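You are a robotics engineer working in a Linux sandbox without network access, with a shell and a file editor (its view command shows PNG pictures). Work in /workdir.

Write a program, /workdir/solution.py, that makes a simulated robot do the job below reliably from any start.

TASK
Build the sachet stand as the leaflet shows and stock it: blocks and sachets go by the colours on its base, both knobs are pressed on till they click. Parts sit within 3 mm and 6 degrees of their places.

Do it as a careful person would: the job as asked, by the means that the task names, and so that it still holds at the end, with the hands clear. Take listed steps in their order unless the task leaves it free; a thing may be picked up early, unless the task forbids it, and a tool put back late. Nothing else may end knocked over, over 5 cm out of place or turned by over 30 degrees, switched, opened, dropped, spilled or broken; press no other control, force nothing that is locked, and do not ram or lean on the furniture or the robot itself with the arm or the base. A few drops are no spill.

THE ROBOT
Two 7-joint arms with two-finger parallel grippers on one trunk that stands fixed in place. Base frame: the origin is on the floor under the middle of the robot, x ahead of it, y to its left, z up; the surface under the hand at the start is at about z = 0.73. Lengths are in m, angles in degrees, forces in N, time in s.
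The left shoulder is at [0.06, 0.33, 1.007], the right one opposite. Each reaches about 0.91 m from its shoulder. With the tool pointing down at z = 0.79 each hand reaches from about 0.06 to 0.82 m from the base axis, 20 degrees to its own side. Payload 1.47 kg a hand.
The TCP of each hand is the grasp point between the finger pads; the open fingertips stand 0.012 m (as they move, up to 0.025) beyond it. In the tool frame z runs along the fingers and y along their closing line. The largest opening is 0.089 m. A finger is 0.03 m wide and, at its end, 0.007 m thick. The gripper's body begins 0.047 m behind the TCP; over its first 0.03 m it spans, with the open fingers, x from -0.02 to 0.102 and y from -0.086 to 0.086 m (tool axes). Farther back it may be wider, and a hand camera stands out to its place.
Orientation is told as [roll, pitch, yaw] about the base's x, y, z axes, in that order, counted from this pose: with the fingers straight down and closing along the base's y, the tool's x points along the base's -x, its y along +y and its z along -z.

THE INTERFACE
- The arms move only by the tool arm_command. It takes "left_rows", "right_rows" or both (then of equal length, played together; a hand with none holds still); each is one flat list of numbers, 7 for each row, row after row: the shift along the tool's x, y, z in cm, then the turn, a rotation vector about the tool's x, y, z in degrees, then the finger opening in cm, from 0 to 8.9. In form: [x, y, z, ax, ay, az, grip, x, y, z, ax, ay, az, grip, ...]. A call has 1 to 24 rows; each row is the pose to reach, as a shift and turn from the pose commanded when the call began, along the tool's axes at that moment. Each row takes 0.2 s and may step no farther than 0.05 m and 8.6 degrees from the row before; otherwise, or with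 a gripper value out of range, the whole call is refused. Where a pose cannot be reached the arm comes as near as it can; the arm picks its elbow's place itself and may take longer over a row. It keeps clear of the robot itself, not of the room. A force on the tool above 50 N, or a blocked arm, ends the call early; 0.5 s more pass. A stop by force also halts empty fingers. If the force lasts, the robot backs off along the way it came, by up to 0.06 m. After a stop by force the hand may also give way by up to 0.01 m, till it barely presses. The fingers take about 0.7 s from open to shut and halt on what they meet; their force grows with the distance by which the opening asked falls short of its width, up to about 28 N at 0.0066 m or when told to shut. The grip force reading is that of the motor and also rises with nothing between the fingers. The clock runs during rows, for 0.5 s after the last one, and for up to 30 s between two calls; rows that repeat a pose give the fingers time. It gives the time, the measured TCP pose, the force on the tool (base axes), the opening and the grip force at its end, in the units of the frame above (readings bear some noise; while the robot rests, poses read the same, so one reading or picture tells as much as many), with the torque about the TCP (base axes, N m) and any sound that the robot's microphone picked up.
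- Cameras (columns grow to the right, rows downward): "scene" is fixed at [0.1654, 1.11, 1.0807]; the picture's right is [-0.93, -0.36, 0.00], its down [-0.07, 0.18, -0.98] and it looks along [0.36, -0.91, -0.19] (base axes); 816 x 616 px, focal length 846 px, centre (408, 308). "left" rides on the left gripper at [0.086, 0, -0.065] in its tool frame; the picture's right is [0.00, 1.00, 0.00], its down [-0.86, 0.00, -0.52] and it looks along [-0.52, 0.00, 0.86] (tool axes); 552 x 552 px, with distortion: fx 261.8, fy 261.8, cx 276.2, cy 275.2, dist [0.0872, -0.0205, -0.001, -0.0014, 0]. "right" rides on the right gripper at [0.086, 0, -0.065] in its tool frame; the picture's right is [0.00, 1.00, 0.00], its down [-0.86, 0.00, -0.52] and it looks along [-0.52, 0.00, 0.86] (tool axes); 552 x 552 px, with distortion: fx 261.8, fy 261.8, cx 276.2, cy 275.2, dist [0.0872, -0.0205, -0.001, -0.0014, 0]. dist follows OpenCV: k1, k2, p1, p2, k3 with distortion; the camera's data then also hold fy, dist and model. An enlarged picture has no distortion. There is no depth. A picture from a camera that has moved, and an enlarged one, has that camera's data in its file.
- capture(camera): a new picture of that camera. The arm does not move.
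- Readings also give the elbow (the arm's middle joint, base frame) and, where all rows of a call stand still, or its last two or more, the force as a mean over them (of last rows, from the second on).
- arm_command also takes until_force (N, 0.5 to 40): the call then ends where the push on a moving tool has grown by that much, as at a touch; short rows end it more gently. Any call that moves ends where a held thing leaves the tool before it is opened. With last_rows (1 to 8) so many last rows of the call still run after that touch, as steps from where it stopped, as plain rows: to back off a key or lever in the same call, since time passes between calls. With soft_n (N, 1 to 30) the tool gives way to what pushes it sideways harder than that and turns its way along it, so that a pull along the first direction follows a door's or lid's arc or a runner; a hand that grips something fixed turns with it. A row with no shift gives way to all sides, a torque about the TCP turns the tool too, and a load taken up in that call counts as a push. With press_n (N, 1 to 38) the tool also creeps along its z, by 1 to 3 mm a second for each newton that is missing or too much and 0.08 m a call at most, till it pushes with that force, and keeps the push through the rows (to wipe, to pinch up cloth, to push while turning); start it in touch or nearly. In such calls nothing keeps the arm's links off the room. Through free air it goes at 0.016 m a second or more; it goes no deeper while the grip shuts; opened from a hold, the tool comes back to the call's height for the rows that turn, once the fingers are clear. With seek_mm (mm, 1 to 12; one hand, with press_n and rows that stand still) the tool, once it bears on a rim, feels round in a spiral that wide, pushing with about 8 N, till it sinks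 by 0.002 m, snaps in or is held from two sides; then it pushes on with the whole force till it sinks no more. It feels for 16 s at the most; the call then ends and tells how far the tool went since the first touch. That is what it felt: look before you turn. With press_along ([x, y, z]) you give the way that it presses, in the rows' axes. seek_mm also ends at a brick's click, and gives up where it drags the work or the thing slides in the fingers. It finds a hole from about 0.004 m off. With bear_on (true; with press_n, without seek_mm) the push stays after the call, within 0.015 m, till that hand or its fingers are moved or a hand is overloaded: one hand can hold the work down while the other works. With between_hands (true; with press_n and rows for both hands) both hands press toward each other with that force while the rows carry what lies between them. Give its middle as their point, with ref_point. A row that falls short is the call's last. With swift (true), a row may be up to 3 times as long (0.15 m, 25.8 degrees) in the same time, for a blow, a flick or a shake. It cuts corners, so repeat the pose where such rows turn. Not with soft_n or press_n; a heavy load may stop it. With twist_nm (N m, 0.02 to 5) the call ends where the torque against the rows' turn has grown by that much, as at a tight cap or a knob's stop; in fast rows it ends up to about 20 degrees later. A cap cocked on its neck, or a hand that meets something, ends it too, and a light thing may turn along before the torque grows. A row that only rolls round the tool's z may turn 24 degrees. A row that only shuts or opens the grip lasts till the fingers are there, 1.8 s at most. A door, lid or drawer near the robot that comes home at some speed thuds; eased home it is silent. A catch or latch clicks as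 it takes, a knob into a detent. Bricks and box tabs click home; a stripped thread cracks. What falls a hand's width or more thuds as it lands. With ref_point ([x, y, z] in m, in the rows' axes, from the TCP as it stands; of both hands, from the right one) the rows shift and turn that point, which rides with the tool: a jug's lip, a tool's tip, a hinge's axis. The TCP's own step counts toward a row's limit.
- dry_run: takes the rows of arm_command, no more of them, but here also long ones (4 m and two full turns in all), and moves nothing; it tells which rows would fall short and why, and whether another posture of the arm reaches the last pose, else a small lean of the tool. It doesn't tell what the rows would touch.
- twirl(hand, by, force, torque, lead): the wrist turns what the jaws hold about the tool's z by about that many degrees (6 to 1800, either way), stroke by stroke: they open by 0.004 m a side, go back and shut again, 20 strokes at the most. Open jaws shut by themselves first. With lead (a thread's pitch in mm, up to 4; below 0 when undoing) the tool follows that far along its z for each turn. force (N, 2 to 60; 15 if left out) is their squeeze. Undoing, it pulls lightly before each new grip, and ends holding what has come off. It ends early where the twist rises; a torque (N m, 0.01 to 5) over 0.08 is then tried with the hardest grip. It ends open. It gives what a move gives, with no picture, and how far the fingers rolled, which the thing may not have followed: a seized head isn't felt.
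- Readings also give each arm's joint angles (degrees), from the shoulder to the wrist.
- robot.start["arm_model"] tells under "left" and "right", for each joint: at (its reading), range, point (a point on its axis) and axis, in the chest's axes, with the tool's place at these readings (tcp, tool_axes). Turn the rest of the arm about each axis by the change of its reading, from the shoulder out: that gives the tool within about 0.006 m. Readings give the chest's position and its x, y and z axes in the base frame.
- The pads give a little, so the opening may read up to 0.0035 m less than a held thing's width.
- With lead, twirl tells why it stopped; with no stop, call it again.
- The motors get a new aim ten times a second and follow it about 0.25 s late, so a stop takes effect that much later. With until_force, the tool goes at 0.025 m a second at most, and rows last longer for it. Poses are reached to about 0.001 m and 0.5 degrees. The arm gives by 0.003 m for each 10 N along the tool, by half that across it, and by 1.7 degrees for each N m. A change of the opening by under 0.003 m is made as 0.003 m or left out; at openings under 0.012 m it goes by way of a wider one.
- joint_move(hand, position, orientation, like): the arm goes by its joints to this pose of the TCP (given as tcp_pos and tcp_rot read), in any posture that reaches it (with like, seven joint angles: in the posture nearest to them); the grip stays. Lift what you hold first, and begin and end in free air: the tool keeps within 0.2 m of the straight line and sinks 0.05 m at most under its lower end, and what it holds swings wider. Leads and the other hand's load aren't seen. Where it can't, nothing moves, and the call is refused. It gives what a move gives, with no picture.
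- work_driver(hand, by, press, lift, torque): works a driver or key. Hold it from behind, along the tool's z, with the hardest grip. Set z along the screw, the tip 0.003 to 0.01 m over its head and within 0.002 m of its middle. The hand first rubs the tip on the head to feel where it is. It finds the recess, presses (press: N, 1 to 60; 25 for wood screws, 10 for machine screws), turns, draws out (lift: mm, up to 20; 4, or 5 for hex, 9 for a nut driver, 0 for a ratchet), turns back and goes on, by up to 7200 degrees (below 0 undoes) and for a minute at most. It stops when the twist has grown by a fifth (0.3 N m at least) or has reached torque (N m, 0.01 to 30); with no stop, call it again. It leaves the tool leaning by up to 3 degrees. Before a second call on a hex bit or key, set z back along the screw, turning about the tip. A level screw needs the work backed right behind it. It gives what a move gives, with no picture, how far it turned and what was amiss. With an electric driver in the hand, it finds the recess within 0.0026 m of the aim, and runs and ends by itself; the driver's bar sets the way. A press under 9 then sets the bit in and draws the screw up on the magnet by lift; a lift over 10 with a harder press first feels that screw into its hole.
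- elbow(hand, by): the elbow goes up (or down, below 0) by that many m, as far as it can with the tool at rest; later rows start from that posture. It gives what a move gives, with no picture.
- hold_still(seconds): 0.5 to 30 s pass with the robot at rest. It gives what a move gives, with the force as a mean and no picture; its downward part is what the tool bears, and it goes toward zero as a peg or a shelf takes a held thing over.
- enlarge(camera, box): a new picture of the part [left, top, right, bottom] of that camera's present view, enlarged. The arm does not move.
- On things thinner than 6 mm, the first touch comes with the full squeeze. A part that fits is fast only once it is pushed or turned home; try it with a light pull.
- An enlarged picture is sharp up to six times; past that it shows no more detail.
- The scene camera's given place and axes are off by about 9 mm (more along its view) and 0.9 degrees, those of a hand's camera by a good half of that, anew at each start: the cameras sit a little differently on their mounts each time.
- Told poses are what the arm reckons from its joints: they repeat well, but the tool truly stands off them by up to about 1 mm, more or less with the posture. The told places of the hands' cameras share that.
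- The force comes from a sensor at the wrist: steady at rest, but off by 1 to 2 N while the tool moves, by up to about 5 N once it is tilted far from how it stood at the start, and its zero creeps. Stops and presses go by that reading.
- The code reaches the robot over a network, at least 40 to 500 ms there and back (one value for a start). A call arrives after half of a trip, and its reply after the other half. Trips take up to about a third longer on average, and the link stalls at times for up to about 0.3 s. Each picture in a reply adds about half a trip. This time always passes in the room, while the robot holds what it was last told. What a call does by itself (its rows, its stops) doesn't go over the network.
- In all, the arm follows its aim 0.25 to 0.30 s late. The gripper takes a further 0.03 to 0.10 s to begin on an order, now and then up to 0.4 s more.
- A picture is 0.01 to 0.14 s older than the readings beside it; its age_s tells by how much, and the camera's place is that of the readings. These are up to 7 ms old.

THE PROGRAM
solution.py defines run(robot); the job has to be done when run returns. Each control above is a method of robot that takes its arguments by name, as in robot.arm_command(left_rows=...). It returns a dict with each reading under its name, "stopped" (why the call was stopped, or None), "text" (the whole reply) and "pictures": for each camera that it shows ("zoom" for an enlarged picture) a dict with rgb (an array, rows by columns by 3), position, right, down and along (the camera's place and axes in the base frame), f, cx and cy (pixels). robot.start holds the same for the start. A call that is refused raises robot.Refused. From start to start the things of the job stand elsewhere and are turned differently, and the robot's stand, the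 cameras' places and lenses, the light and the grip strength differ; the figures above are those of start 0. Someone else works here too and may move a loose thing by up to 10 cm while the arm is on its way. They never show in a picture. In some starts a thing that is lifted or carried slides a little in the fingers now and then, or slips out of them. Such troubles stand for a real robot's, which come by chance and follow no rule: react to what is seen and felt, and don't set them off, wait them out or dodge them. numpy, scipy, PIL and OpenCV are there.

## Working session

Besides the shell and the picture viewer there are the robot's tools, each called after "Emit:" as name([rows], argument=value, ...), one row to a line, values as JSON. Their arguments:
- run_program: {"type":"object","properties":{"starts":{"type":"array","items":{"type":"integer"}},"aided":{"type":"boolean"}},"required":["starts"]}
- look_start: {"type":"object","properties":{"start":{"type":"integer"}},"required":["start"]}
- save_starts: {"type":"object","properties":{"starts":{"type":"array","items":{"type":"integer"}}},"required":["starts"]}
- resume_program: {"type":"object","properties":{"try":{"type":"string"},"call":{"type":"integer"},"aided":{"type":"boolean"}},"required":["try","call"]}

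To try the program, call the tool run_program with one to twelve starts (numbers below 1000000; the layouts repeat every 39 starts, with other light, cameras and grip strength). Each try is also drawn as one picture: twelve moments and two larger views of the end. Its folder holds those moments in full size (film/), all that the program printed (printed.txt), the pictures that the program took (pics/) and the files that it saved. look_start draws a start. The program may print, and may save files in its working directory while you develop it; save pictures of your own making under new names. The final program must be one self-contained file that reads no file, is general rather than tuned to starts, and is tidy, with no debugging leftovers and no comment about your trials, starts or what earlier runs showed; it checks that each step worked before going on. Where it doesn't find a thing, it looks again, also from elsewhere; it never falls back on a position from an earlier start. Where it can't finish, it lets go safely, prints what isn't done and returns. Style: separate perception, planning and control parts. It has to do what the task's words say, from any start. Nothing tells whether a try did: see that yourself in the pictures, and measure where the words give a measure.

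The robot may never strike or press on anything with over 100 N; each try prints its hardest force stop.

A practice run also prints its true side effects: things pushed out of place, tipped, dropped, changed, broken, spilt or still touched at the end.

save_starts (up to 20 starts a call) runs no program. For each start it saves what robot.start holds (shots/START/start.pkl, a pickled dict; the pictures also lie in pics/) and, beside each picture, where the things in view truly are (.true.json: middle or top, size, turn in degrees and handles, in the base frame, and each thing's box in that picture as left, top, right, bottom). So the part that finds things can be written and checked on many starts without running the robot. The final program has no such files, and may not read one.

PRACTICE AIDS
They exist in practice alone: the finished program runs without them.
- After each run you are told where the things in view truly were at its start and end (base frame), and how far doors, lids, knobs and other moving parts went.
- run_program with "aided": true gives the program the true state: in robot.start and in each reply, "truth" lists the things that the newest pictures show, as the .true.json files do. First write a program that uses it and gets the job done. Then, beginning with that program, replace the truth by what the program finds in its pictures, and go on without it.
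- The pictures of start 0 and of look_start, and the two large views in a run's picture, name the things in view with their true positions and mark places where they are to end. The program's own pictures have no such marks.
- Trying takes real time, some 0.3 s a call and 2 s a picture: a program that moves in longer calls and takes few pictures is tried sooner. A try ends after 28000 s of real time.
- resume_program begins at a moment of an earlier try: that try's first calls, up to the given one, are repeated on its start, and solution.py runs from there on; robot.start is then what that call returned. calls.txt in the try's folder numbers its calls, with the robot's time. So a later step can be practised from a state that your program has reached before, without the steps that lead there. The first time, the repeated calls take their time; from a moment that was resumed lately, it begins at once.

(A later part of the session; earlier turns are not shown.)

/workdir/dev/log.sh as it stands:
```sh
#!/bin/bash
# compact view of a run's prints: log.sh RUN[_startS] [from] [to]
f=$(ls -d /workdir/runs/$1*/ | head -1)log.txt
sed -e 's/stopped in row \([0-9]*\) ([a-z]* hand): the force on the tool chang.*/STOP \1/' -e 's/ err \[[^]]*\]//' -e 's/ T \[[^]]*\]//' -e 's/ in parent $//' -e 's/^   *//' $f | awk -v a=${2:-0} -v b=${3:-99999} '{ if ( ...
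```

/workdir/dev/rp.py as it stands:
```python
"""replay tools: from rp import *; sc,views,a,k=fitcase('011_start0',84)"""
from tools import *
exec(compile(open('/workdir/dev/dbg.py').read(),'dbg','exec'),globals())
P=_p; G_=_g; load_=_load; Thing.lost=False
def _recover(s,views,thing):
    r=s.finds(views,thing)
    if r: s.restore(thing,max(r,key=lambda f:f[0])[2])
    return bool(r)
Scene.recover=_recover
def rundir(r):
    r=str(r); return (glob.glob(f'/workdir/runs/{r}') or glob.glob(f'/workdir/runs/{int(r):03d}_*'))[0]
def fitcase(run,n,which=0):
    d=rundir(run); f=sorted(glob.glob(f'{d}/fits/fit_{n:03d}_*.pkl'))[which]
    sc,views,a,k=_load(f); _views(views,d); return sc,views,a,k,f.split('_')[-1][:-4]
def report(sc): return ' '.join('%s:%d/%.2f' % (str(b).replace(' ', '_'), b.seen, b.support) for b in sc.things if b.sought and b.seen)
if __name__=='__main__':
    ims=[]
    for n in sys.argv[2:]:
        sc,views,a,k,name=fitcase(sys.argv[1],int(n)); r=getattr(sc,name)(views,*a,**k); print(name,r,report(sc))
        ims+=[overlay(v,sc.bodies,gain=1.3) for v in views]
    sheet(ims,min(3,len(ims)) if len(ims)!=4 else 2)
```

Emit:
run_program(starts=[47,48,51,53,54,55,56,57,58,59,60,61])

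```text
start 47: the program ran to its end; ended at 801 s after 455 calls; force stops 0; side effects: none; picture: runs/039_start47/film.png
truly, at the start (base frame, m): stand base middle [0.543, 0.088, 0.738], turned -90.0 degrees; end board middle [0.477, 0.322, 0.816], turned 0.0 degrees; side rail middle [0.545, 0.398, 0.755], turned 0.0 degrees; end board middle [0.613, 0.322, 0.816], turned 0.0 degrees; side rail middle [0.545, 0.36, 0.755], turned 0.0 degrees; top bar middle [0.446, 0.023, 0.736], turned -91.0 degrees; drinks sign middle [0.545, 0.284, 0.758], turned 0.0 degrees; sachet block middle [0.704, -0.107, 0.748], turned 117.0 degrees; lime sachet middle [0.53, -0.185, 0.775], turned -90.0 degrees; lime sachet middle [0.632, -0.185, 0.775], turned -90.0 degrees; sachet block middle [0.38, -0.062, 0.748], turned 82.0 degrees; cherry sachet middle [0.459, -0.185, 0.775], turned -90.0 degrees; cherry sachet middle [0.561, -0.185, 0.775], turned -90.0 degrees; sachet block middle [0.554, -0.087, 0.748], turned -8.0 degrees; plum sachet middle [0.493, -0.185, 0.775], turned -90.0 degrees; plum sachet middle [0.595, -0.185, 0.775], turned -90.0 degrees
truly, at the end (base frame, m): stand base middle [0.543, 0.088, 0.738], turned -90.0 degrees; end board middle [0.543, -0.017, 0.817], turned 0.0 degrees; side rail middle [0.584, 0.087, 0.766], turned 90.0 degrees; end board middle [0.541, 0.193, 0.817], turned 0.0 degrees; side rail middle [0.501, 0.087, 0.766], turned 90.0 degrees; top bar middle [0.542, 0.088, 0.877], turned -89.0 degrees; drinks sign middle [0.542, 0.087, 0.898], turned -89.0 degrees; sachet block middle [0.543, 0.154, 0.759], turned -179.0 degrees; lime sachet middle [0.543, 0.139, 0.786], turned -179.0 degrees; lime sachet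 middle [0.543, 0.169, 0.786], turned -179.0 degrees; sachet block middle [0.543, 0.088, 0.759], turned -179.0 degrees; cherry sachet middle [0.543, 0.073, 0.786], turned -179.0 degrees; cherry sachet middle [0.543, 0.1, 0.786], turned 1.0 degrees; sachet block middle [0.543, 0.022, 0.759], turned 1.0 degrees; plum sachet middle [0.544, 0.007, 0.786], turned 1.0 degrees; plum sachet middle [0.543, 0.037, 0.786], turned 1.0 degrees
END calls 455 sim 800.5 real 1107 waiting 532 | fitted 17

start 48: the program ran to its end; ended at 692 s after 457 calls; force stops 0; side effects: none; picture: runs/039_start48/film.png
truly, at the start (base frame, m): stand base middle [0.605, -0.089, 0.738], turned -88.0 degrees; end board middle [0.527, 0.122, 0.816], turned 0.0 degrees; side rail middle [0.595, 0.198, 0.755], turned 0.0 degrees; end board middle [0.663, 0.122, 0.816], turned 0.0 degrees; side rail middle [0.595, 0.16, 0.755], turned 0.0 degrees; top bar middle [0.468, -0.074, 0.736], turned -87.0 degrees; drinks sign middle [0.595, 0.084, 0.758], turned 0.0 degrees; sachet block middle [0.742, -0.28, 0.748], turned 107.0 degrees; lime sachet middle [0.58, -0.385, 0.775], turned -90.0 degrees; lime sachet middle [0.682, -0.385, 0.775], turned -90.0 degrees; sachet block middle [0.481, -0.281, 0.748], turned -10.0 degrees; cherry sachet middle [0.509, -0.385, 0.775], turned -90.0 degrees; cherry sachet middle [0.611, -0.385, 0.775], turned -90.0 degrees; sachet block middle [0.646, -0.285, 0.748], turned 6.0 degrees; plum sachet middle [0.543, -0.385, 0.775], turned -90.0 degrees; plum sachet middle [0.645, -0.385, 0.775], turned -90.0 degrees
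truly, at the end (base frame, m): stand base middle [0.605, -0.089, 0.738], turned -88.0 degrees; end board middle [0.602, 0.015, 0.817], turned 2.0 degrees; side rail middle [0.563, -0.091, 0.766], turned -88.0 degrees; end board middle [0.609, -0.194, 0.817], turned 2.0 degrees; side rail middle [0.647, -0.088, 0.766], turned -88.0 degrees; top bar middle [0.606, -0.089, 0.877], turned -88.0 degrees; drinks sign middle [0.605, -0.09, 0.898], turned -88.0 degrees; sachet block middle [0.604, -0.023, 0.759], turned -178.0 degrees; lime sachet middle [0.604, -0.035, 0.786], turned 2.0 degrees; lime sachet middle [0.603, -0.008, 0.786], turned -178.0 degrees; sachet block middle [0.606, -0.089, 0.759], turned 2.0 degrees; cherry sachet middle [0.606, -0.101, 0.786], turned 2.0 degrees; cherry sachet middle [0.605, -0.074, 0.786], turned 2.0 degrees; sachet block middle [0.608, -0.155, 0.759], turned -178.0 degrees; plum sachet middle [0.608, -0.17, 0.786], turned -178.0 degrees; plum sachet middle [0.608, -0.143, 0.786], turned -178.0 degrees
END calls 457 sim 691.7 real 991 waiting 484 | fitted 17

start 51: the program ran to its end; ended at 1139 s after 653 calls; force stops 0; side effects: none; picture: runs/039_start51/film.png
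truly, at the start (base frame, m): stand base middle [0.622, -0.016, 0.738], turned -87.0 degrees; end board middle [0.527, 0.222, 0.816], turned 0.0 degrees; side rail middle [0.595, 0.298, 0.755], turned 0.0 degrees; end board middle [0.663, 0.222, 0.816], turned 0.0 degrees; side rail middle [0.595, 0.26, 0.755], turned 0.0 degrees; top bar middle [0.474, -0.015, 0.736], turned 112.0 degrees; drinks sign middle [0.595, 0.184, 0.758], turned 0.0 degrees; sachet block middle [0.739, -0.182, 0.748], turned -111.0 degrees; lime sachet middle [0.58, -0.285, 0.775], turned -90.0 degrees; lime sachet middle [0.682, -0.285, 0.775], turned -90.0 degrees; sachet block middle [0.463, -0.19, 0.748], turned 13.0 degrees; cherry sachet middle [0.509, -0.285, 0.775], turned -90.0 degrees; cherry sachet middle [0.611, -0.285, 0.775], turned -90.0 degrees; sachet block middle [0.619, -0.194, 0.748], turned 172.0 degrees; plum sachet middle [0.543, -0.285, 0.775], turned -90.0 degrees; plum sachet middle [0.645, -0.285, 0.775], turned -90.0 degrees
truly, at the end (base frame, m): stand base middle [0.622, -0.016, 0.738], turned -88.0 degrees; end board middle [0.626, -0.121, 0.817], turned 2.0 degrees; side rail middle [0.58, -0.018, 0.766], turned 92.0 degrees; end board middle [0.617, 0.089, 0.817], turned 2.0 degrees; side rail middle [0.664, -0.015, 0.766], turned 92.0 degrees; top bar middle [0.622, -0.016, 0.877], turned 92.0 degrees; drinks sign middle [0.622, -0.016, 0.898], turned -88.0 degrees; sachet block middle [0.619, 0.05, 0.759], turned 2.0 degrees; lime sachet middle [0.619, 0.038, 0.786], turned -178.0 degrees; lime sachet middle [0.618, 0.064, 0.786], turned -178.0 degrees; sachet block middle [0.622, -0.016, 0.759], turned 2.0 degrees; cherry sachet middle [0.622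, -0.031, 0.786], turned 2.0 degrees; cherry sachet middle [0.621, -0.004, 0.786], turned -178.0 degrees; sachet block middle [0.625, -0.083, 0.759], turned -178.0 degrees; plum sachet middle [0.625, -0.095, 0.786], turned -178.0 degrees; plum sachet middle [0.624, -0.068, 0.786], turned 2.0 degrees
the red sachet slipped out of the fingers; the red sachet slipped out of the fingers; the side rail slipped out of the fingers; END calls 653 sim 1139.1 real 1298 waiting 701 | fitted 17

start 53: the program ran to its end; ended at 795 s after 460 calls; force stops 0; side effects: none; picture: runs/039_start53/film.png
truly, at the start (base frame, m): stand base middle [0.546, 0.013, 0.738], turned -90.0 degrees; end board middle [0.427, 0.222, 0.816], turned 0.0 degrees; side rail middle [0.495, 0.298, 0.755], turned 0.0 degrees; end board middle [0.563, 0.222, 0.816], turned 0.0 degrees; side rail middle [0.495, 0.26, 0.755], turned 0.0 degrees; top bar middle [0.405, 0.015, 0.736], turned -77.0 degrees; drinks sign middle [0.495, 0.184, 0.758], turned 0.0 degrees; sachet block middle [0.664, -0.111, 0.748], turned 57.0 degrees; lime sachet middle [0.48, -0.285, 0.775], turned -90.0 degrees; lime sachet middle [0.582, -0.285, 0.775], turned -90.0 degrees; sachet block middle [0.355, -0.156, 0.748], turned 3.0 degrees; cherry sachet middle [0.409, -0.285, 0.775], turned -90.0 degrees; cherry sachet middle [0.511, -0.285, 0.775], turned -90.0 degrees; sachet block middle [0.485, -0.18, 0.748], turned -134.0 degrees; plum sachet middle [0.443, -0.285, 0.775], turned -90.0 degrees; plum sachet middle [0.545, -0.285, 0.775], turned -90.0 degrees
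truly, at the end (base frame, m): stand base middle [0.546, 0.013, 0.738], turned -90.0 degrees; end board middle [0.546, -0.092, 0.817], turned 0.0 degrees; side rail middle [0.504, 0.013, 0.766], turned -90.0 degrees; end board middle [0.545, 0.118, 0.817], turned 0.0 degrees; side rail middle [0.588, 0.013, 0.766], turned -90.0 degrees; top bar middle [0.546, 0.014, 0.877], turned -89.0 degrees; drinks sign middle [0.546, 0.013, 0.898], turned -89.0 degrees; sachet block middle [0.546, 0.08, 0.759], turned -180.0 degrees; lime sachet middle [0.547, 0.065, 0.786], turned 0.0 degrees; lime sachet middle [0.547, 0.092, 0.786], turned 0.0 degrees; sachet block middle [0.547, 0.013, 0.759], turned 0.0 degrees; cherry sachet middle [0.546, 0.001, 0.786], turned 0.0 degrees; cherry sachet middle [0.547, 0.026, 0.786], turned -179.0 degrees; sachet block middle [0.547, -0.052, 0.759], turned -180.0 degrees; plum sachet middle [0.547, -0.065, 0.786], turned 0.0 degrees; plum sachet middle [0.547, -0.04, 0.786], turned 0.0 degrees
END calls 460 sim 795.3 real 1134 waiting 540 | fitted 17

start 54: the program ran to its end; ended at 832 s after 464 calls; force stops 0; side effects: none; picture: runs/039_start54/film.png
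truly, at the start (base frame, m): stand base middle [0.601, -0.108, 0.738], turned -79.0 degrees; end board middle [0.527, 0.122, 0.816], turned 0.0 degrees; side rail middle [0.595, 0.198, 0.755], turned 0.0 degrees; end board middle [0.663, 0.122, 0.816], turned 0.0 degrees; side rail middle [0.595, 0.16, 0.755], turned 0.0 degrees; top bar middle [0.464, -0.104, 0.736], turned 102.0 degrees; drinks sign middle [0.595, 0.084, 0.758], turned 0.0 degrees; sachet block middle [0.738, -0.34, 0.748], turned -106.0 degrees; lime sachet middle [0.58, -0.385, 0.775], turned -90.0 degrees; lime sachet middle [0.682, -0.385, 0.775], turned -90.0 degrees; sachet block middle [0.499, -0.3, 0.748], turned 13.0 degrees; cherry sachet middle [0.509, -0.385, 0.775], turned -90.0 degrees; cherry sachet middle [0.611, -0.385, 0.775], turned -90.0 degrees; sachet block middle [0.614, -0.29, 0.748], turned -3.0 degrees; plum sachet middle [0.543, -0.385, 0.775], turned -90.0 degrees; plum sachet middle [0.645, -0.385, 0.775], turned -90.0 degrees
truly, at the end (base frame, m): stand base middle [0.601, -0.108, 0.738], turned -79.0 degrees; end board middle [0.581, -0.005, 0.817], turned 11.0 degrees; side rail middle [0.559, -0.116, 0.766], turned 101.0 degrees; end board middle [0.62, -0.211, 0.817], turned 11.0 degrees; side rail middle [0.642, -0.1, 0.766], turned -79.0 degrees; top bar middle [0.601, -0.108, 0.877], turned 101.0 degrees; drinks sign middle [0.601, -0.108, 0.898], turned 100.0 degrees; sachet block middle [0.589, -0.043, 0.759], turned 11.0 degrees; lime sachet middle [0.592, -0.056, 0.786], turned 11.0 degrees; lime sachet middle [0.587, -0.03, 0.786], turned 11.0 degrees; sachet block middle [0.601, -0.108, 0.759], turned -169.0 degrees; cherry sachet middle [0.604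, -0.12, 0.786], turned 11.0 degrees; cherry sachet middle [0.599, -0.096, 0.786], turned -169.0 degrees; sachet block middle [0.613, -0.173, 0.759], turned 11.0 degrees; plum sachet middle [0.616, -0.188, 0.786], turned 11.0 degrees; plum sachet middle [0.611, -0.161, 0.786], turned 11.0 degrees
END calls 464 sim 832.0 real 1013 waiting 543 | fitted 17

start 55: the program ran to its end; ended at 776 s after 469 calls; force stops 0; side effects: none; picture: runs/039_start55/film.png
truly, at the start (base frame, m): stand base middle [0.554, -0.083, 0.738], turned -79.0 degrees; end board middle [0.477, 0.122, 0.816], turned 0.0 degrees; side rail middle [0.545, 0.198, 0.755], turned 0.0 degrees; end board middle [0.613, 0.122, 0.816], turned 0.0 degrees; side rail middle [0.545, 0.16, 0.755], turned 0.0 degrees; top bar middle [0.387, -0.091, 0.736], turned -86.0 degrees; drinks sign middle [0.545, 0.084, 0.758], turned 0.0 degrees; sachet block middle [0.721, -0.263, 0.748], turned 0.0 degrees; lime sachet middle [0.53, -0.385, 0.775], turned -90.0 degrees; lime sachet middle [0.632, -0.385, 0.775], turned -90.0 degrees; sachet block middle [0.393, -0.369, 0.748], turned -17.0 degrees; cherry sachet middle [0.459, -0.385, 0.775], turned -90.0 degrees; cherry sachet middle [0.561, -0.385, 0.775], turned -90.0 degrees; sachet block middle [0.604, -0.277, 0.748], turned 9.0 degrees; plum sachet middle [0.493, -0.385, 0.775], turned -90.0 degrees; plum sachet middle [0.595, -0.385, 0.775], turned -90.0 degrees
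truly, at the end (base frame, m): stand base middle [0.554, -0.083, 0.738], turned -79.0 degrees; end board middle [0.535, 0.019, 0.817], turned 11.0 degrees; side rail middle [0.513, -0.092, 0.766], turned -79.0 degrees; end board middle [0.574, -0.187, 0.817], turned 11.0 degrees; side rail middle [0.595, -0.076, 0.766], turned -79.0 degrees; top bar middle [0.554, -0.084, 0.877], turned -79.0 degrees; drinks sign middle [0.554, -0.084, 0.898], turned -79.0 degrees; sachet block middle [0.542, -0.019, 0.759], turned -169.0 degrees; lime sachet middle [0.545, -0.033, 0.786], turned 11.0 degrees; lime sachet middle [0.54, -0.004, 0.786], turned 10.0 degrees; sachet block middle [0.554, -0.083, 0.759], turned 11.0 degrees; cherry sachet middle [0.557, -0.095, 0.786], turned -169.0 degrees; cherry sachet middle [0.551, -0.07, 0.786], turned 11.0 degrees; sachet block middle [0.567, -0.148, 0.759], turned -169.0 degrees; plum sachet middle [0.571, -0.163, 0.786], turned 11.0 degrees; plum sachet middle [0.565, -0.134, 0.786], turned 11.0 degrees
END calls 469 sim 776.5 real 1117 waiting 519 | fitted 17

start 56: the program ran to its end; ended at 856 s after 509 calls; force stops 0; side effects: none; picture: runs/039_start56/film.png
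truly, at the start (base frame, m): stand base middle [0.56, -0.047, 0.738], turned -87.0 degrees; end board middle [0.477, 0.172, 0.816], turned 0.0 degrees; side rail middle [0.545, 0.248, 0.755], turned 0.0 degrees; end board middle [0.613, 0.172, 0.816], turned 0.0 degrees; side rail middle [0.545, 0.21, 0.755], turned 0.0 degrees; top bar middle [0.406, -0.027, 0.736], turned 81.0 degrees; drinks sign middle [0.545, 0.134, 0.758], turned 0.0 degrees; sachet block middle [0.732, -0.272, 0.748], turned 178.0 degrees; lime sachet middle [0.53, -0.335, 0.775], turned -90.0 degrees; lime sachet middle [0.632, -0.335, 0.775], turned -90.0 degrees; sachet block middle [0.416, -0.215, 0.748], turned -77.0 degrees; cherry sachet middle [0.459, -0.335, 0.775], turned -90.0 degrees; cherry sachet middle [0.561, -0.335, 0.775], turned -90.0 degrees; sachet block middle [0.53, -0.239, 0.748], turned 123.0 degrees; plum sachet middle [0.493, -0.335, 0.775], turned -90.0 degrees; plum sachet middle [0.595, -0.335, 0.775], turned -90.0 degrees
truly, at the end (base frame, m): stand base middle [0.56, -0.047, 0.738], turned -87.0 degrees; end board middle [0.566, -0.152, 0.817], turned 3.0 degrees; side rail middle [0.519, -0.05, 0.766], turned -87.0 degrees; end board middle [0.555, 0.058, 0.817], turned 3.0 degrees; side rail middle [0.602, -0.045, 0.766], turned 93.0 degrees; top bar middle [0.56, -0.047, 0.877], turned 93.0 degrees; drinks sign middle [0.56, -0.048, 0.898], turned -87.0 degrees; sachet block middle [0.557, 0.019, 0.759], turned -177.0 degrees; lime sachet middle [0.558, 0.007, 0.786], turned -177.0 degrees; lime sachet middle [0.557, 0.032, 0.786], turned -177.0 degrees; sachet block middle [0.561, -0.047, 0.759], turned 3.0 degrees; cherry sachet middle [0.562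, -0.06, 0.786], turned 4.0 degrees; cherry sachet middle [0.56, -0.033, 0.786], turned 3.0 degrees; sachet block middle [0.564, -0.113, 0.759], turned 3.0 degrees; plum sachet middle [0.565, -0.127, 0.786], turned 3.0 degrees; plum sachet middle [0.564, -0.1, 0.786], turned 3.0 degrees
the knob does not sit right; END calls 509 sim 855.5 real 1234 waiting 563 | fitted 17

start 57: the program ran to its end; ended at 861 s after 481 calls; force stops 0; side effects: none; picture: runs/039_start57/film.png
truly, at the start (base frame, m): stand base middle [0.571, 0.048, 0.738], turned -87.0 degrees; end board middle [0.527, 0.272, 0.816], turned 0.0 degrees; side rail middle [0.595, 0.348, 0.755], turned 0.0 degrees; end board middle [0.663, 0.272, 0.816], turned 0.0 degrees; side rail middle [0.595, 0.31, 0.755], turned 0.0 degrees; top bar middle [0.437, 0.129, 0.736], turned 86.0 degrees; drinks sign middle [0.595, 0.234, 0.758], turned 0.0 degrees; sachet block middle [0.757, -0.162, 0.748], turned 175.0 degrees; lime sachet middle [0.58, -0.235, 0.775], turned -90.0 degrees; lime sachet middle [0.682, -0.235, 0.775], turned -90.0 degrees; sachet block middle [0.464, -0.148, 0.748], turned -156.0 degrees; cherry sachet middle [0.509, -0.235, 0.775], turned -90.0 degrees; cherry sachet middle [0.611, -0.235, 0.775], turned -90.0 degrees; sachet block middle [0.584, -0.136, 0.748], turned -20.0 degrees; plum sachet middle [0.543, -0.235, 0.775], turned -90.0 degrees; plum sachet middle [0.645, -0.235, 0.775], turned -90.0 degrees
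truly, at the end (base frame, m): stand base middle [0.571, 0.048, 0.738], turned -87.0 degrees; end board middle [0.576, -0.057, 0.817], turned 3.0 degrees; side rail middle [0.529, 0.046, 0.766], turned -87.0 degrees; end board middle [0.566, 0.153, 0.817], turned 3.0 degrees; side rail middle [0.613, 0.05, 0.766], turned -87.0 degrees; top bar middle [0.57, 0.048, 0.877], turned 93.0 degrees; drinks sign middle [0.57, 0.048, 0.898], turned -87.0 degrees; sachet block middle [0.568, 0.115, 0.759], turned -177.0 degrees; lime sachet middle [0.568, 0.1, 0.786], turned -177.0 degrees; lime sachet middle [0.567, 0.129, 0.786], turned -177.0 degrees; sachet block middle [0.571, 0.048, 0.759], turned -177.0 degrees; cherry sachet middle [0.571, 0.036, 0.786], turned 3.0 degrees; cherry sachet middle [0.57, 0.062, 0.786], turned 3.0 degrees; sachet block middle [0.575, -0.017, 0.759], turned 3.0 degrees; plum sachet middle [0.576, -0.032, 0.786], turned 3.0 degrees; plum sachet middle [0.574, -0.005, 0.786], turned -177.0 degrees
END calls 481 sim 861.0 real 1268 waiting 537 | fitted 17

start 58: the program ran to its end; ended at 841 s after 457 calls; force stops 0; side effects: none; picture: runs/039_start58/film.png
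truly, at the start (base frame, m): stand base middle [0.631, -0.042, 0.738], turned -89.0 degrees; end board middle [0.527, 0.172, 0.816], turned 0.0 degrees; side rail middle [0.595, 0.248, 0.755], turned 0.0 degrees; end board middle [0.663, 0.172, 0.816], turned 0.0 degrees; side rail middle [0.595, 0.21, 0.755], turned 0.0 degrees; top bar middle [0.485, -0.033, 0.736], turned -82.0 degrees; drinks sign middle [0.595, 0.134, 0.758], turned 0.0 degrees; sachet block middle [0.743, -0.242, 0.748], turned -107.0 degrees; lime sachet middle [0.58, -0.335, 0.775], turned -90.0 degrees; lime sachet middle [0.682, -0.335, 0.775], turned -90.0 degrees; sachet block middle [0.496, -0.214, 0.748], turned -8.0 degrees; cherry sachet middle [0.509, -0.335, 0.775], turned -90.0 degrees; cherry sachet middle [0.611, -0.335, 0.775], turned -90.0 degrees; sachet block middle [0.593, -0.247, 0.748], turned 7.0 degrees; plum sachet middle [0.543, -0.335, 0.775], turned -90.0 degrees; plum sachet middle [0.645, -0.335, 0.775], turned -90.0 degrees
truly, at the end (base frame, m): stand base middle [0.631, -0.042, 0.738], turned -89.0 degrees; end board middle [0.632, -0.147, 0.817], turned 1.0 degrees; side rail middle [0.589, -0.042, 0.766], turned -89.0 degrees; end board middle [0.629, 0.063, 0.817], turned 1.0 degrees; side rail middle [0.673, -0.041, 0.766], turned -89.0 degrees; top bar middle [0.63, -0.042, 0.877], turned -89.0 degrees; drinks sign middle [0.63, -0.042, 0.898], turned -89.0 degrees; sachet block middle [0.629, 0.024, 0.759], turned 1.0 degrees; lime sachet middle [0.629, 0.01, 0.786], turned 1.0 degrees; lime sachet middle [0.629, 0.037, 0.786], turned 1.0 degrees; sachet block middle [0.63, -0.042, 0.759], turned 2.0 degrees; cherry sachet middle [0.631, -0.057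, 0.786], turned 2.0 degrees; cherry sachet middle [0.631, -0.028, 0.786], turned 2.0 degrees; sachet block middle [0.632, -0.107, 0.759], turned 1.0 degrees; plum sachet middle [0.633, -0.119, 0.786], turned 1.0 degrees; plum sachet middle [0.632, -0.093, 0.786], turned 1.0 degrees
END calls 457 sim 840.6 real 1103 waiting 537 | fitted 17

start 59: the program ran to its end; ended at 711 s after 443 calls; force stops 0; side effects: none; picture: runs/039_start59/film.png
truly, at the start (base frame, m): stand base middle [0.495, 0.041, 0.738], turned -99.0 degrees; end board middle [0.427, 0.272, 0.816], turned 0.0 degrees; side rail middle [0.495, 0.348, 0.755], turned 0.0 degrees; end board middle [0.563, 0.272, 0.816], turned 0.0 degrees; side rail middle [0.495, 0.31, 0.755], turned 0.0 degrees; top bar middle [0.355, 0.074, 0.736], turned -88.0 degrees; drinks sign middle [0.495, 0.234, 0.758], turned 0.0 degrees; sachet block middle [0.65, -0.152, 0.748], turned 119.0 degrees; lime sachet middle [0.48, -0.235, 0.775], turned -90.0 degrees; lime sachet middle [0.582, -0.235, 0.775], turned -90.0 degrees; sachet block middle [0.351, -0.159, 0.748], turned -108.0 degrees; cherry sachet middle [0.409, -0.235, 0.775], turned -90.0 degrees; cherry sachet middle [0.511, -0.235, 0.775], turned -90.0 degrees; sachet block middle [0.45, -0.147, 0.748], turned -10.0 degrees; plum sachet middle [0.443, -0.235, 0.775], turned -90.0 degrees; plum sachet middle [0.545, -0.235, 0.775], turned -90.0 degrees
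truly, at the end (base frame, m): stand base middle [0.495, 0.041, 0.738], turned -99.0 degrees; end board middle [0.479, -0.064, 0.817], turned -9.0 degrees; side rail middle [0.454, 0.046, 0.766], turned -99.0 degrees; end board middle [0.51, 0.144, 0.817], turned -9.0 degrees; side rail middle [0.536, 0.034, 0.766], turned -99.0 degrees; top bar middle [0.494, 0.04, 0.877], turned -99.0 degrees; drinks sign middle [0.494, 0.04, 0.898], turned -99.0 degrees; sachet block middle [0.505, 0.106, 0.759], turned 172.0 degrees; lime sachet middle [0.503, 0.091, 0.786], turned -8.0 degrees; lime sachet middle [0.507, 0.121, 0.786], turned -8.0 degrees; sachet block middle [0.495, 0.041, 0.759], turned 172.0 degrees; cherry sachet middle [0.493, 0.029, 0.786], turned -8.0 degrees; cherry sachet middle [0.497, 0.053, 0.786], turned -8.0 degrees; sachet block middle [0.485, -0.025, 0.759], turned -8.0 degrees; plum sachet middle [0.481, -0.04, 0.786], turned -8.0 degrees; plum sachet middle [0.487, -0.01, 0.786], turned -8.0 degrees
END calls 443 sim 711.4 real 1070 waiting 476 | fitted 17

start 60: the program ran to its end; ended at 830 s after 497 calls; force stops 0; side effects: none; picture: runs/039_start60/film.png
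truly, at the start (base frame, m): stand base middle [0.672, -0.03, 0.738], turned -96.0 degrees; end board middle [0.577, 0.172, 0.816], turned 0.0 degrees; side rail middle [0.645, 0.248, 0.755], turned 0.0 degrees; end board middle [0.713, 0.172, 0.816], turned 0.0 degrees; side rail middle [0.645, 0.21, 0.755], turned 0.0 degrees; top bar middle [0.543, -0.013, 0.736], turned 101.0 degrees; drinks sign middle [0.645, 0.134, 0.758], turned 0.0 degrees; sachet block middle [0.812, -0.206, 0.748], turned 97.0 degrees; lime sachet middle [0.63, -0.335, 0.775], turned -90.0 degrees; lime sachet middle [0.732, -0.335, 0.775], turned -90.0 degrees; sachet block middle [0.513, -0.22, 0.748], turned -160.0 degrees; cherry sachet middle [0.559, -0.335, 0.775], turned -90.0 degrees; cherry sachet middle [0.661, -0.335, 0.775], turned -90.0 degrees; sachet block middle [0.631, -0.218, 0.748], turned -18.0 degrees; plum sachet middle [0.593, -0.335, 0.775], turned -90.0 degrees; plum sachet middle [0.695, -0.335, 0.775], turned -90.0 degrees
truly, at the end (base frame, m): stand base middle [0.672, -0.03, 0.738], turned -96.0 degrees; end board middle [0.661, -0.135, 0.817], turned -6.0 degrees; side rail middle [0.63, -0.026, 0.766], turned 84.0 degrees; end board middle [0.682, 0.074, 0.817], turned -6.0 degrees; side rail middle [0.713, -0.035, 0.766], turned -96.0 degrees; top bar middle [0.671, -0.03, 0.877], turned 84.0 degrees; drinks sign middle [0.671, -0.03, 0.898], turned -96.0 degrees; sachet block middle [0.679, 0.036, 0.759], turned 174.0 degrees; lime sachet middle [0.678, 0.023, 0.786], turned -6.0 degrees; lime sachet middle [0.68, 0.05, 0.786], turned -6.0 degrees; sachet block middle [0.671, -0.031, 0.759], turned -6.0 degrees; cherry sachet middle [0.67,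 -0.045, 0.786], turned 175.0 degrees; cherry sachet middle [0.672, -0.017, 0.786], turned -6.0 degrees; sachet block middle [0.666, -0.096, 0.759], turned -5.0 degrees; plum sachet middle [0.664, -0.11, 0.786], turned -5.0 degrees; plum sachet middle [0.667, -0.082, 0.786], turned 175.0 degrees
the blue block is not where it was; END calls 497 sim 830.3 real 1162 waiting 527 | fitted 17

start 61: the program ran to its end; ended at 914 s after 525 calls; force stops 0; side effects: none; picture: runs/039_start61/film.png
truly, at the start (base frame, m): stand base middle [0.549, -0.036, 0.738], turned -91.0 degrees; end board middle [0.477, 0.172, 0.816], turned 0.0 degrees; side rail middle [0.545, 0.248, 0.755], turned 0.0 degrees; end board middle [0.613, 0.172, 0.816], turned 0.0 degrees; side rail middle [0.545, 0.21, 0.755], turned 0.0 degrees; top bar middle [0.401, -0.05, 0.736], turned 105.0 degrees; drinks sign middle [0.545, 0.134, 0.758], turned 0.0 degrees; sachet block middle [0.694, -0.27, 0.748], turned 120.0 degrees; lime sachet middle [0.529, -0.335, 0.775], turned -90.0 degrees; lime sachet middle [0.631, -0.335, 0.775], turned -90.0 degrees; sachet block middle [0.444, -0.244, 0.748], turned 2.0 degrees; cherry sachet middle [0.459, -0.335, 0.775], turned -90.0 degrees; cherry sachet middle [0.561, -0.335, 0.775], turned -90.0 degrees; sachet block middle [0.577, -0.239, 0.748], turned 8.0 degrees; plum sachet middle [0.493, -0.335, 0.775], turned -90.0 degrees; plum sachet middle [0.595, -0.335, 0.775], turned -90.0 degrees
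truly, at the end (base frame, m): stand base middle [0.549, -0.036, 0.738], turned -91.0 degrees; end board middle [0.547, -0.141, 0.817], turned -1.0 degrees; side rail middle [0.507, -0.035, 0.766], turned -91.0 degrees; end board middle [0.55, 0.069, 0.817], turned -1.0 degrees; side rail middle [0.59, -0.036, 0.766], turned -91.0 degrees; top bar middle [0.549, -0.036, 0.877], turned -91.0 degrees; drinks sign middle [0.549, -0.036, 0.898], turned -90.0 degrees; sachet block middle [0.55, 0.03, 0.759], turned 180.0 degrees; lime sachet middle [0.55, 0.015, 0.786], turned 0.0 degrees; lime sachet middle [0.55, 0.043, 0.786], turned 0.0 degrees; sachet block middle [0.549, -0.036, 0.759], turned 0.0 degrees; cherry sachet middle [0.548, -0.048, 0.786], turned 0.0 degrees; cherry sachet middle [0.549, -0.024, 0.786], turned 180.0 degrees; sachet block middle [0.548, -0.102, 0.759], turned -1.0 degrees; plum sachet middle [0.548, -0.114, 0.786], turned -1.0 degrees; plum sachet middle [0.548, -0.09, 0.786], turned -1.0 degrees
the top bar is not where it was; END calls 525 sim 913.4 real 1176 waiting 607 | fitted 17
```

```bash
cd /workdir; for d in runs/039_*; do echo -n "$(basename $d) snaps $(grep -c "snap" $d/log.txt) refused $(grep -c REFUSED $d/log.txt) reach $(grep -c 'out of reach' $d/log.txt) lows $(grep -c ' low ' $d/log.txt) | "; grep -A1 "inspect" $d/log.txt | tail -1 | sed 's/.*in parent//'; done; n=$(grep -n "does not sit right" runs/039_start56/log.txt | cut -d: -f1); dev/log.sh 039_start56 | sed -n "$((n-16)),$((n+22))p" | cut -c1-200
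```

```text
039_start47 snaps 2 refused 0 reach 0 lows 21 |  (-1.0 0.3 144.9 | 0.2 0.5 179.9)
039_start48 snaps 2 refused 0 reach 0 lows 20 |  (-1.1 0.6 144.9 | 0.2 -0.1 179.8)
039_start51 snaps 2 refused 0 reach 0 lows 21 |  (-0.4 0.2 145.0 | -0.0 -0.4 179.8)
039_start53 snaps 2 refused 0 reach 0 lows 21 |  (-1.6 1.0 145.2 | 0.3 -0.1 179.7)
039_start54 snaps 2 refused 0 reach 0 lows 20 |  (1.0 0.1 145.1 | -0.5 -0.3 0.0)
039_start55 snaps 2 refused 0 reach 0 lows 23 |  (-1.2 0.4 145.0 | -0.0 0.1 -179.9)
039_start56 snaps 2 refused 0 reach 0 lows 25 |  (-0.7 0.7 144.9 | -0.1 0.2 -179.9)
039_start57 snaps 2 refused 0 reach 0 lows 22 |  (-0.2 1.1 145.0 | 0.1 0.0 179.8)
039_start58 snaps 2 refused 0 reach 0 lows 18 |  (-0.7 0.8 144.8 | -0.3 -0.3 -180.0)
039_start59 snaps 2 refused 0 reach 0 lows 20 |  (-1.2 0.8 144.9 | 0.0 -0.1 179.9)
039_start60 snaps 2 refused 0 reach 0 lows 19 |  (-0.1 1.1 144.9 | 0.3 0.1 179.8)
039_start61 snaps 2 refused 0 reach 0 lows 47 |  (-1.0 -0.1 145.1 | -0.2 -0.3 -180.0)
#380 shut w 25.5 f 28.1 F [0.6 0.  1.5]
#381 648s r [ 717.9 -149.8  780.1] F [0.4, -0.5, -0.2] w 0.0255  
-- #381 648s insert right tilt 5 open/drop (38, 0) cost 0.4 (0.4s)
fit_385_measure 6.0s base:277/0.67 end_board:288/0.77 end_board:248/0.80 side_rail:67/0.69 side_rail:318/0.72 red_block:28/0.93 green_block:23/0.96 blue_block:13/1.00 top_bar:912/0.94 knob:186/0.77 Tr
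miss (-0.9 0.7 39.0 | 0.2 0.3 -0.0) hold (-0.6 -1.0 0.2 | 0.2 0.2 0.1) drift (0.4 -0.4 -0.4 | -0.0 -0.1 0.0) (-1.0 -0.5 -1.1 | 0.1 0.1 0.0) base (561.4 -46.7 730.0 | -0.0 0.0 93.1)
#386 657s r [ 572.8 -152.7  931.2] F [0.1, -0.4, 0.0] w 0.0255  
fit_390_measure 13.8s base:283/0.66 end_board:287/0.84 end_board:256/0.80 side_rail:67/0.75 side_rail:351/0.72 red_block:50/0.92 green_block:23/0.91 blue_block:59/1.00 top_bar:1025/0.96 knob:282/0.70 
miss (-1.8 -0.2 17.6 | 0.2 0.2 -0.0) hold (-0.9 -1.0 0.6 | 0.1 -0.2 0.1) drift (-0.3 -0.6 1.1 | -0.1 -0.1 0.0) (-1.4 -0.2 -0.8 | -0.0 0.1 -0.0) base (562.3 -46.6 730.0 | -0.0 0.0 93.2)
#391 666s r [ 575.4 -151.8  925.4] F [0.7, -0.1, -0.2] w 0.0252 STOP 11  
low (1.0 0.4 11.7 | -0.3 -0.1 -0.0)
#392 667s r [ 575.5 -151.7  923.1] F [0.5, -0.1, 0.2] w 0.0252 STOP 4 ( 
low (0.5 -0.2 9.4 | -0.3 -0.1 -0.0)
#393 669s r [ 573.9 -152.1  919.8] F [0.5, -0.3, 0.5] w 0.0252 STOP 6 ( 
low (0.6 0.3 6.1 | -0.3 -0.1 -0.0)
fit_398_inspect 2.8s base:278/0.71 end_board:243/0.80 end_board:248/0.80 side_rail:67/0.82 side_rail:336/0.74 red_block:28/0.96 green_block:23/0.96 blue_block:30/1.00 top_bar:1009/0.94 knob:262/0.44 F
at (568.8 -151.8 893.4 | -3.7 -0.3 2.7) in parent (-105.3 -1.0 163.4 | -3.1 2.7 -90.4)
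the knob does not sit right
-- #398 671s search knob from [ 568.71 -151.11  903.9 ] (0.0s)
fit_418_finds 29.9s  ['217 True (567.7 -152.1 891.0 | -1.8 12.6 2.0)', '45 True (615.7 -5.4 743.7 | 108.8 3.9 -140.5)']
== #418 690s knob right tilt 8 w26 bite 14 at (-6 0 30) z(-0.09 0.00 -1.00) open 44 cost 2.9 sites 2 (67.6s)
fit_420_locate 0.0s knob:97/0.98 True
at (565.6 -151.8 891.0 | -19.2 -1.1 -172.1)
fit_422_locate 0.0s knob:97/0.89 True
at (565.0 -152.1 891.0 | -19.0 -1.4 -170.8)
#423 726s r [ 577.2 -150.9  918.2] F [0.7, -0.2, -0.3] w 0.0435  
#424 shut w 25.5 f 28.3 F [ 0.4 -0.1 -0.2]
#425 728s r [ 577.2 -150.2  938.5] F [0.4, -0.3, 0.0] w 0.0255  
-- #425 728s insert right tilt 5 open/drop (38, 0) cost 0.4 (0.1s)
fit_429_measure 3.1s base:277/0.66 end_board:290/0.77 end_board:256/0.79 side_rail:67/0.79 side_rail:320/0.72 red_block:20/1.00 green_block:23/0.91 blue_block:13/1.00 top_bar:918/0.94 knob:176/0.80 Tr
miss (-0.3 -1.0 40.4 | -0.3 -1.4 -0.0) hold (-0.3 -1.1 0.1 | 0.3 -1.4 0.1) drift (0.4 -0.7 -0.4 | -0.0 -0.1 0.0) (-1.2 -0.6 -0.9 | 0.1 0.1 0.0) base (561.2 -46.9 730.0 | -0.0 0.0 93.1)
#430 736s r [ 571.4 -152.7  931.2] F [0.7, -0.2, 0.0] w 0.0255  
fit_434_measure 4.4s base:287/0.69 end_board:301/0.80 end_board:256/0.80 side_rail:67/0.73 side_rail:338/0.74 red_block:35/0.94 green_block:22/0.95 blue_block:53/0.98 top_bar:1025/0.95 knob:269/0.83 T
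miss (1.1 -0.1 19.4 | -0.0 -0.4 -0.0) hold (-0.1 -1.1 -0.1 | 0.4 -1.4 0.1) drift (0.1 -0.6 -0.0 | -0.1 -0.2 -0.0) (-1.2 -0.4 -0.9 | 0.0 0.1 0.1) base (561.7 -46.6 730.0 | -0.0 0.0 93.1)
#435 744s r [ 572.3 -151.9  914.3] F [0.8, -0.1, 0.7] w 0.0255 STOP 17  
low (-0.3 -0.7 2.4 | 0.2 0.4 -0.0)
fit_440_inspect 0.8s base:278/0.70 end_board:219/0.83 end_board:256/0.75 side_rail:67/0.87 side_rail:333/0.74 red_block:20/1.00 green_block:23/0.91 blue_block:21/1.00 top_bar:958/0.93 knob:279/0.75 Tr
at (567.5 -151.2 884.6 | 0.5 -0.5 -176.5) in parent (-104.5 0.3 154.6 | 0.0 0.5 90.3)
#441 shut w 0.0 f 22.6 F [0.6 0.3 0. ]
#443 752s r [ 578.  -150.2  937.2] F [0.7, 0.2, 0.7] w 0.0 STOP 5 ( 
```

```bash
cd /workdir; dev/log.sh 039_start61 | grep -E "^(low|miss|fitted|==|the )" | cut -c1-170 | awk '/^low/{n++; l=l" "$4"/"$2$3; next} /^fitted/{ if(n>2) print $0, n, l "\n   " m; n=0;l=""; next} /^miss/{m=$0}'; cat dev/t24.py | head -30
```

```text
fitted: red block 11  5.0/(0.20.6 5.3/(-0.00.2 5.1/(0.40.6 5.4/(-0.30.6 5.7/(0.6-0.7 5.7/(-0.10.8 5.5/(-0.9-0.7 5.7/(0.8-0.7 5.6/(-0.21.4 5.3/(-0.0-1.8 0.4/(0.40.1
   miss (0.4 -0.3 4.0 | -0.8 -0.1 -0.0) hold (-0.4 0.2 4.8 | 0.3 0.0 0.4) drift (-0.1 -0.5 0.7 | -0.0 0.1 -0.0) (-0.4 0.5 -0.2 | -0.0 0.1 -0.0) base (547.8 -36.5 730.0 | -0.
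fitted: top bar 21  27.6/(-1.30.1 27.6/(-0.70.1 27.6/(-0.40.3 27.4/(-0.1-0.1 27.4/(0.7-0.2 27.5/(-1.00.4 27.2/(-0.90.2 26.7/(0.00.1 14.1/(0.5-0.1 14.1/(-0.2-0.2 27.0/(-0.90.5 27.3/(0.4-0.3 27.3/(-0.70.1 27.3/(0.50.1 27.3/(-0.40.4 27.1/(0.70.1 27.4/(0.3-0.8 27.3/(0.80.4 27.2/(0.20.3 27.2/(-0.40.5 0.6/(0.2-0.2
   miss (5.1 -1.3 32.0 | 0.0 -0.4 -0.2) hold (-0.1 0.3 -1.3 | -0.5 7.3 0.1) drift (-0.3 -0.1 0.4 | -0.2 0.0 0.1) (-0.5 0.2 -1.6 | -0.1 0.2 -0.1) base (549.1 -37.1 730.0 | -0
from rp import *
import re
rows=[]
for d in sorted(glob.glob('/workdir/runs/0*_start*')):
    n=int(d.split('/')[-1][:3])
    if n<int(sys.argv[1]) or not os.path.exists(d+'/log.txt'): continue
    L=open(d+'/log.txt').read().split('\n')
    for i,l in enumerate(L):
        m=re.match(r'-- #(\d+) \d+s insert (\w+)',l)
        if not m: continue
        j=i+1
        while j<len(L) and not L[j].startswith(('--','==')): j+=1
        blk=L[i+1:j]
        f=d+'/state_%03d.pkl'%int(m[1])
        if not os.path.exists(f): continue
        try: b=load_(f)
        except Exception as e: continue
        h=[h for h in b.hands if h.side==m[2]][0]
        if h.load is None or h.load.kind.name!=sys.argv[2]: continue
        c=apply(inv(h.taken.T),h.load.shape.corners)
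        holds=[re.search(r'hold \(([^)]*)\)',x)[1] for x in blk if ' miss ' in x]
        lows=[float(re.search(r'low \(([^|]*)\|',x)[1].split()[2]) for x in blk if x.strip().startswith('low')]
        print(d.split('/')[-1],m[1],m[2][0],'w%d b%d x[%4.0f %4.0f]'%(h.taken.width,h.taken.bite,c[:,0].min(),c[:,0].max()),'tilt',re.search(r'tilt (\d+)',l)[1],'lows',len(lows),'|',holds[min(1,len(holds)-1)] if holds else '')
```

```bash
cd /workdir; dev/log.sh 039_start61 | awk '/top bar (left|right)/{p=1} p{print} /fitted: top bar/{exit}' | sed 's/base:.*top_bar/top_bar/; s/ base (.*//' | cut -c1-170 | tail -62 | grep -v "^low" 
```

```text
fit_377_locate 0.3s top_bar:428/0.86 True
at (401.9 -117.9 730.3 | 0.0 -0.0 104.3)
fit_379_locate 0.5s top_bar:405/0.81 True
at (401.8 -117.8 730.4 | 0.0 -0.0 104.3)
#380 676s r [ 403.2 -117.2  756.2] F [0.6, 0.8, 0.0] w 0.0484  
#381 shut w 29.9 f 25.1 F [-0.5  0.1  0.7]
#382 680s r [ 402.3 -118.   786.3] F [0.2, 0.8, -1.6] w 0.0299  
-- #382 680s insert right tilt 0 open/drop (42, 0) cost 0.2 (0.3s)
fit_388_measure 6.8s top_bar:1217/0.95 True
miss (-3.2 -0.3 52.2 | 0.5 -0.1 -0.1) hold (-0.1 0.3 -0.8 | -0.3 0.3 -0.0) drift (-0.3 -0.1 0.7 | -0.1 -0.2 -0.0) (-0.5 0.5 -1.5 | 0.1 0.2 -0.1)
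#389 698s r [548.9 -39.3 927.7] F [0.4, 1.4, -0.9] w 0.0299  
fit_395_measure 9.6s top_bar:1509/0.97 True
miss (-0.7 -0.3 31.4 | -0.4 0.0 -0.0) hold (-0.2 0.3 -0.9 | -0.2 0.4 -0.0) drift (-0.3 -0.3 0.5 | -0.2 -0.2 -0.0) (-1.1 0.4 -1.7 | 0.1 0.2 -0.1)
#396 705s r [549.2 -38.8 923.9] F [0.2, 0.7, 0.2] w 0.0299 STOP 8 ( 
#397 707s r [549.4 -39.8 923.9] F [0.2, 0.6, -0.1] w 0.0299 STOP 6 ( 
#398 709s r [549.3 -39.  923.9] F [0.4, 0.9, 0.1] w 0.0299 STOP 6 ( 
#399 711s r [548.7 -40.7 923.7] F [0.2, 1.2, 0.3] w 0.0299 STOP 6 ( 
#400 712s r [549.4 -40.5 923.7] F [0.6, 0.9, 0.2] w 0.0299 STOP 6 ( 
#401 714s r [548.8 -38.5 923.8] F [0.3, 1.0, 0.6] w 0.0299 STOP 6 ( 
#402 716s r [549.5 -40.5 923.5] F [0.5, 0.6, 1.2] w 0.0299 STOP 6 ( 
#403 718s r [549.3 -38.9 923. ] F [0.5, 0.8, -0.2] w 0.0299 STOP 6 ( 
#404 721s r [548.2 -41.3 910.4] F [0.4, 1.2, 0.2] w 0.0299 STOP 9 ( 
#405 722s r [549.7 -40.3 910.4] F [-0.7, 1.0, 0.5] w 0.0299 STOP 3 ( 
fit_412_measure 10.7s top_bar:1572/0.94 True
miss (-1.2 1.1 32.7 | -0.0 6.6 -0.1) hold (2.1 0.3 -2.0 | -0.3 7.2 0.0) drift (-1.7 -0.2 1.2 | -0.1 0.1 0.0) (-0.0 0.8 -1.5 | 0.0 0.2 -0.2)
#413 732s r [548.9 -38.4 922.7] F [0.3, 1.1, 0.2] w 0.0299 STOP 9 ( 
#414 734s r [548.2 -39.3 923. ] F [0.7, 1.0, 0.1] w 0.0299 STOP 6 ( 
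#415 736s r [548.9 -39.3 923. ] F [0.5, 0.9, 0.0] w 0.0299 STOP 6 ( 
#416 737s r [549.  -39.1 923. ] F [1.0, 0.2, -0.3] w 0.0299 STOP 6 ( 
#417 739s r [548.5 -39.1 923. ] F [0.1, 0.7, 0.2] w 0.0299 STOP 6 ( 
#418 741s r [549.2 -40.5 922.8] F [0.8, 1.2, 0.4] w 0.0299 STOP 6 ( 
#419 743s r [547.6 -38.3 923.1] F [0.6, 0.9, 0.2] w 0.0299 STOP 6 ( 
#420 745s r [548.7 -41.4 923. ] F [0.5, 1.0, 0.3] w 0.0299 STOP 6 ( 
#421 747s r [549.6 -38.8 922.9] F [0.6, 0.8, -0.4] w 0.0299 STOP 6 ( 
#422 749s r [548.1 -38.3 922.9] F [0.9, 0.9, 0.5] w 0.0299 STOP 5 ( 
fit_429_measure 9.1s top_bar:1854/0.95 True
miss (5.1 -1.3 32.0 | 0.0 -0.4 -0.2) hold (-0.1 0.3 -1.3 | -0.5 7.3 0.1) drift (-0.3 -0.1 0.4 | -0.2 0.0 0.1) (-0.5 0.2 -1.6 | -0.1 0.2 -0.1)
#430 761s r [549.  -35.1 896.1] F [0.2, 0.7, 0.3] w 0.0299 STOP 22  
fit_435_inspect 2.9s top_bar:1321/0.96 True
at (548.7 -37.3 871.3 | 0.4 -0.3 -90.9) in parent (-0.3 -0.0 141.3 | -0.1 0.8 179.9)
fitted: top bar
```

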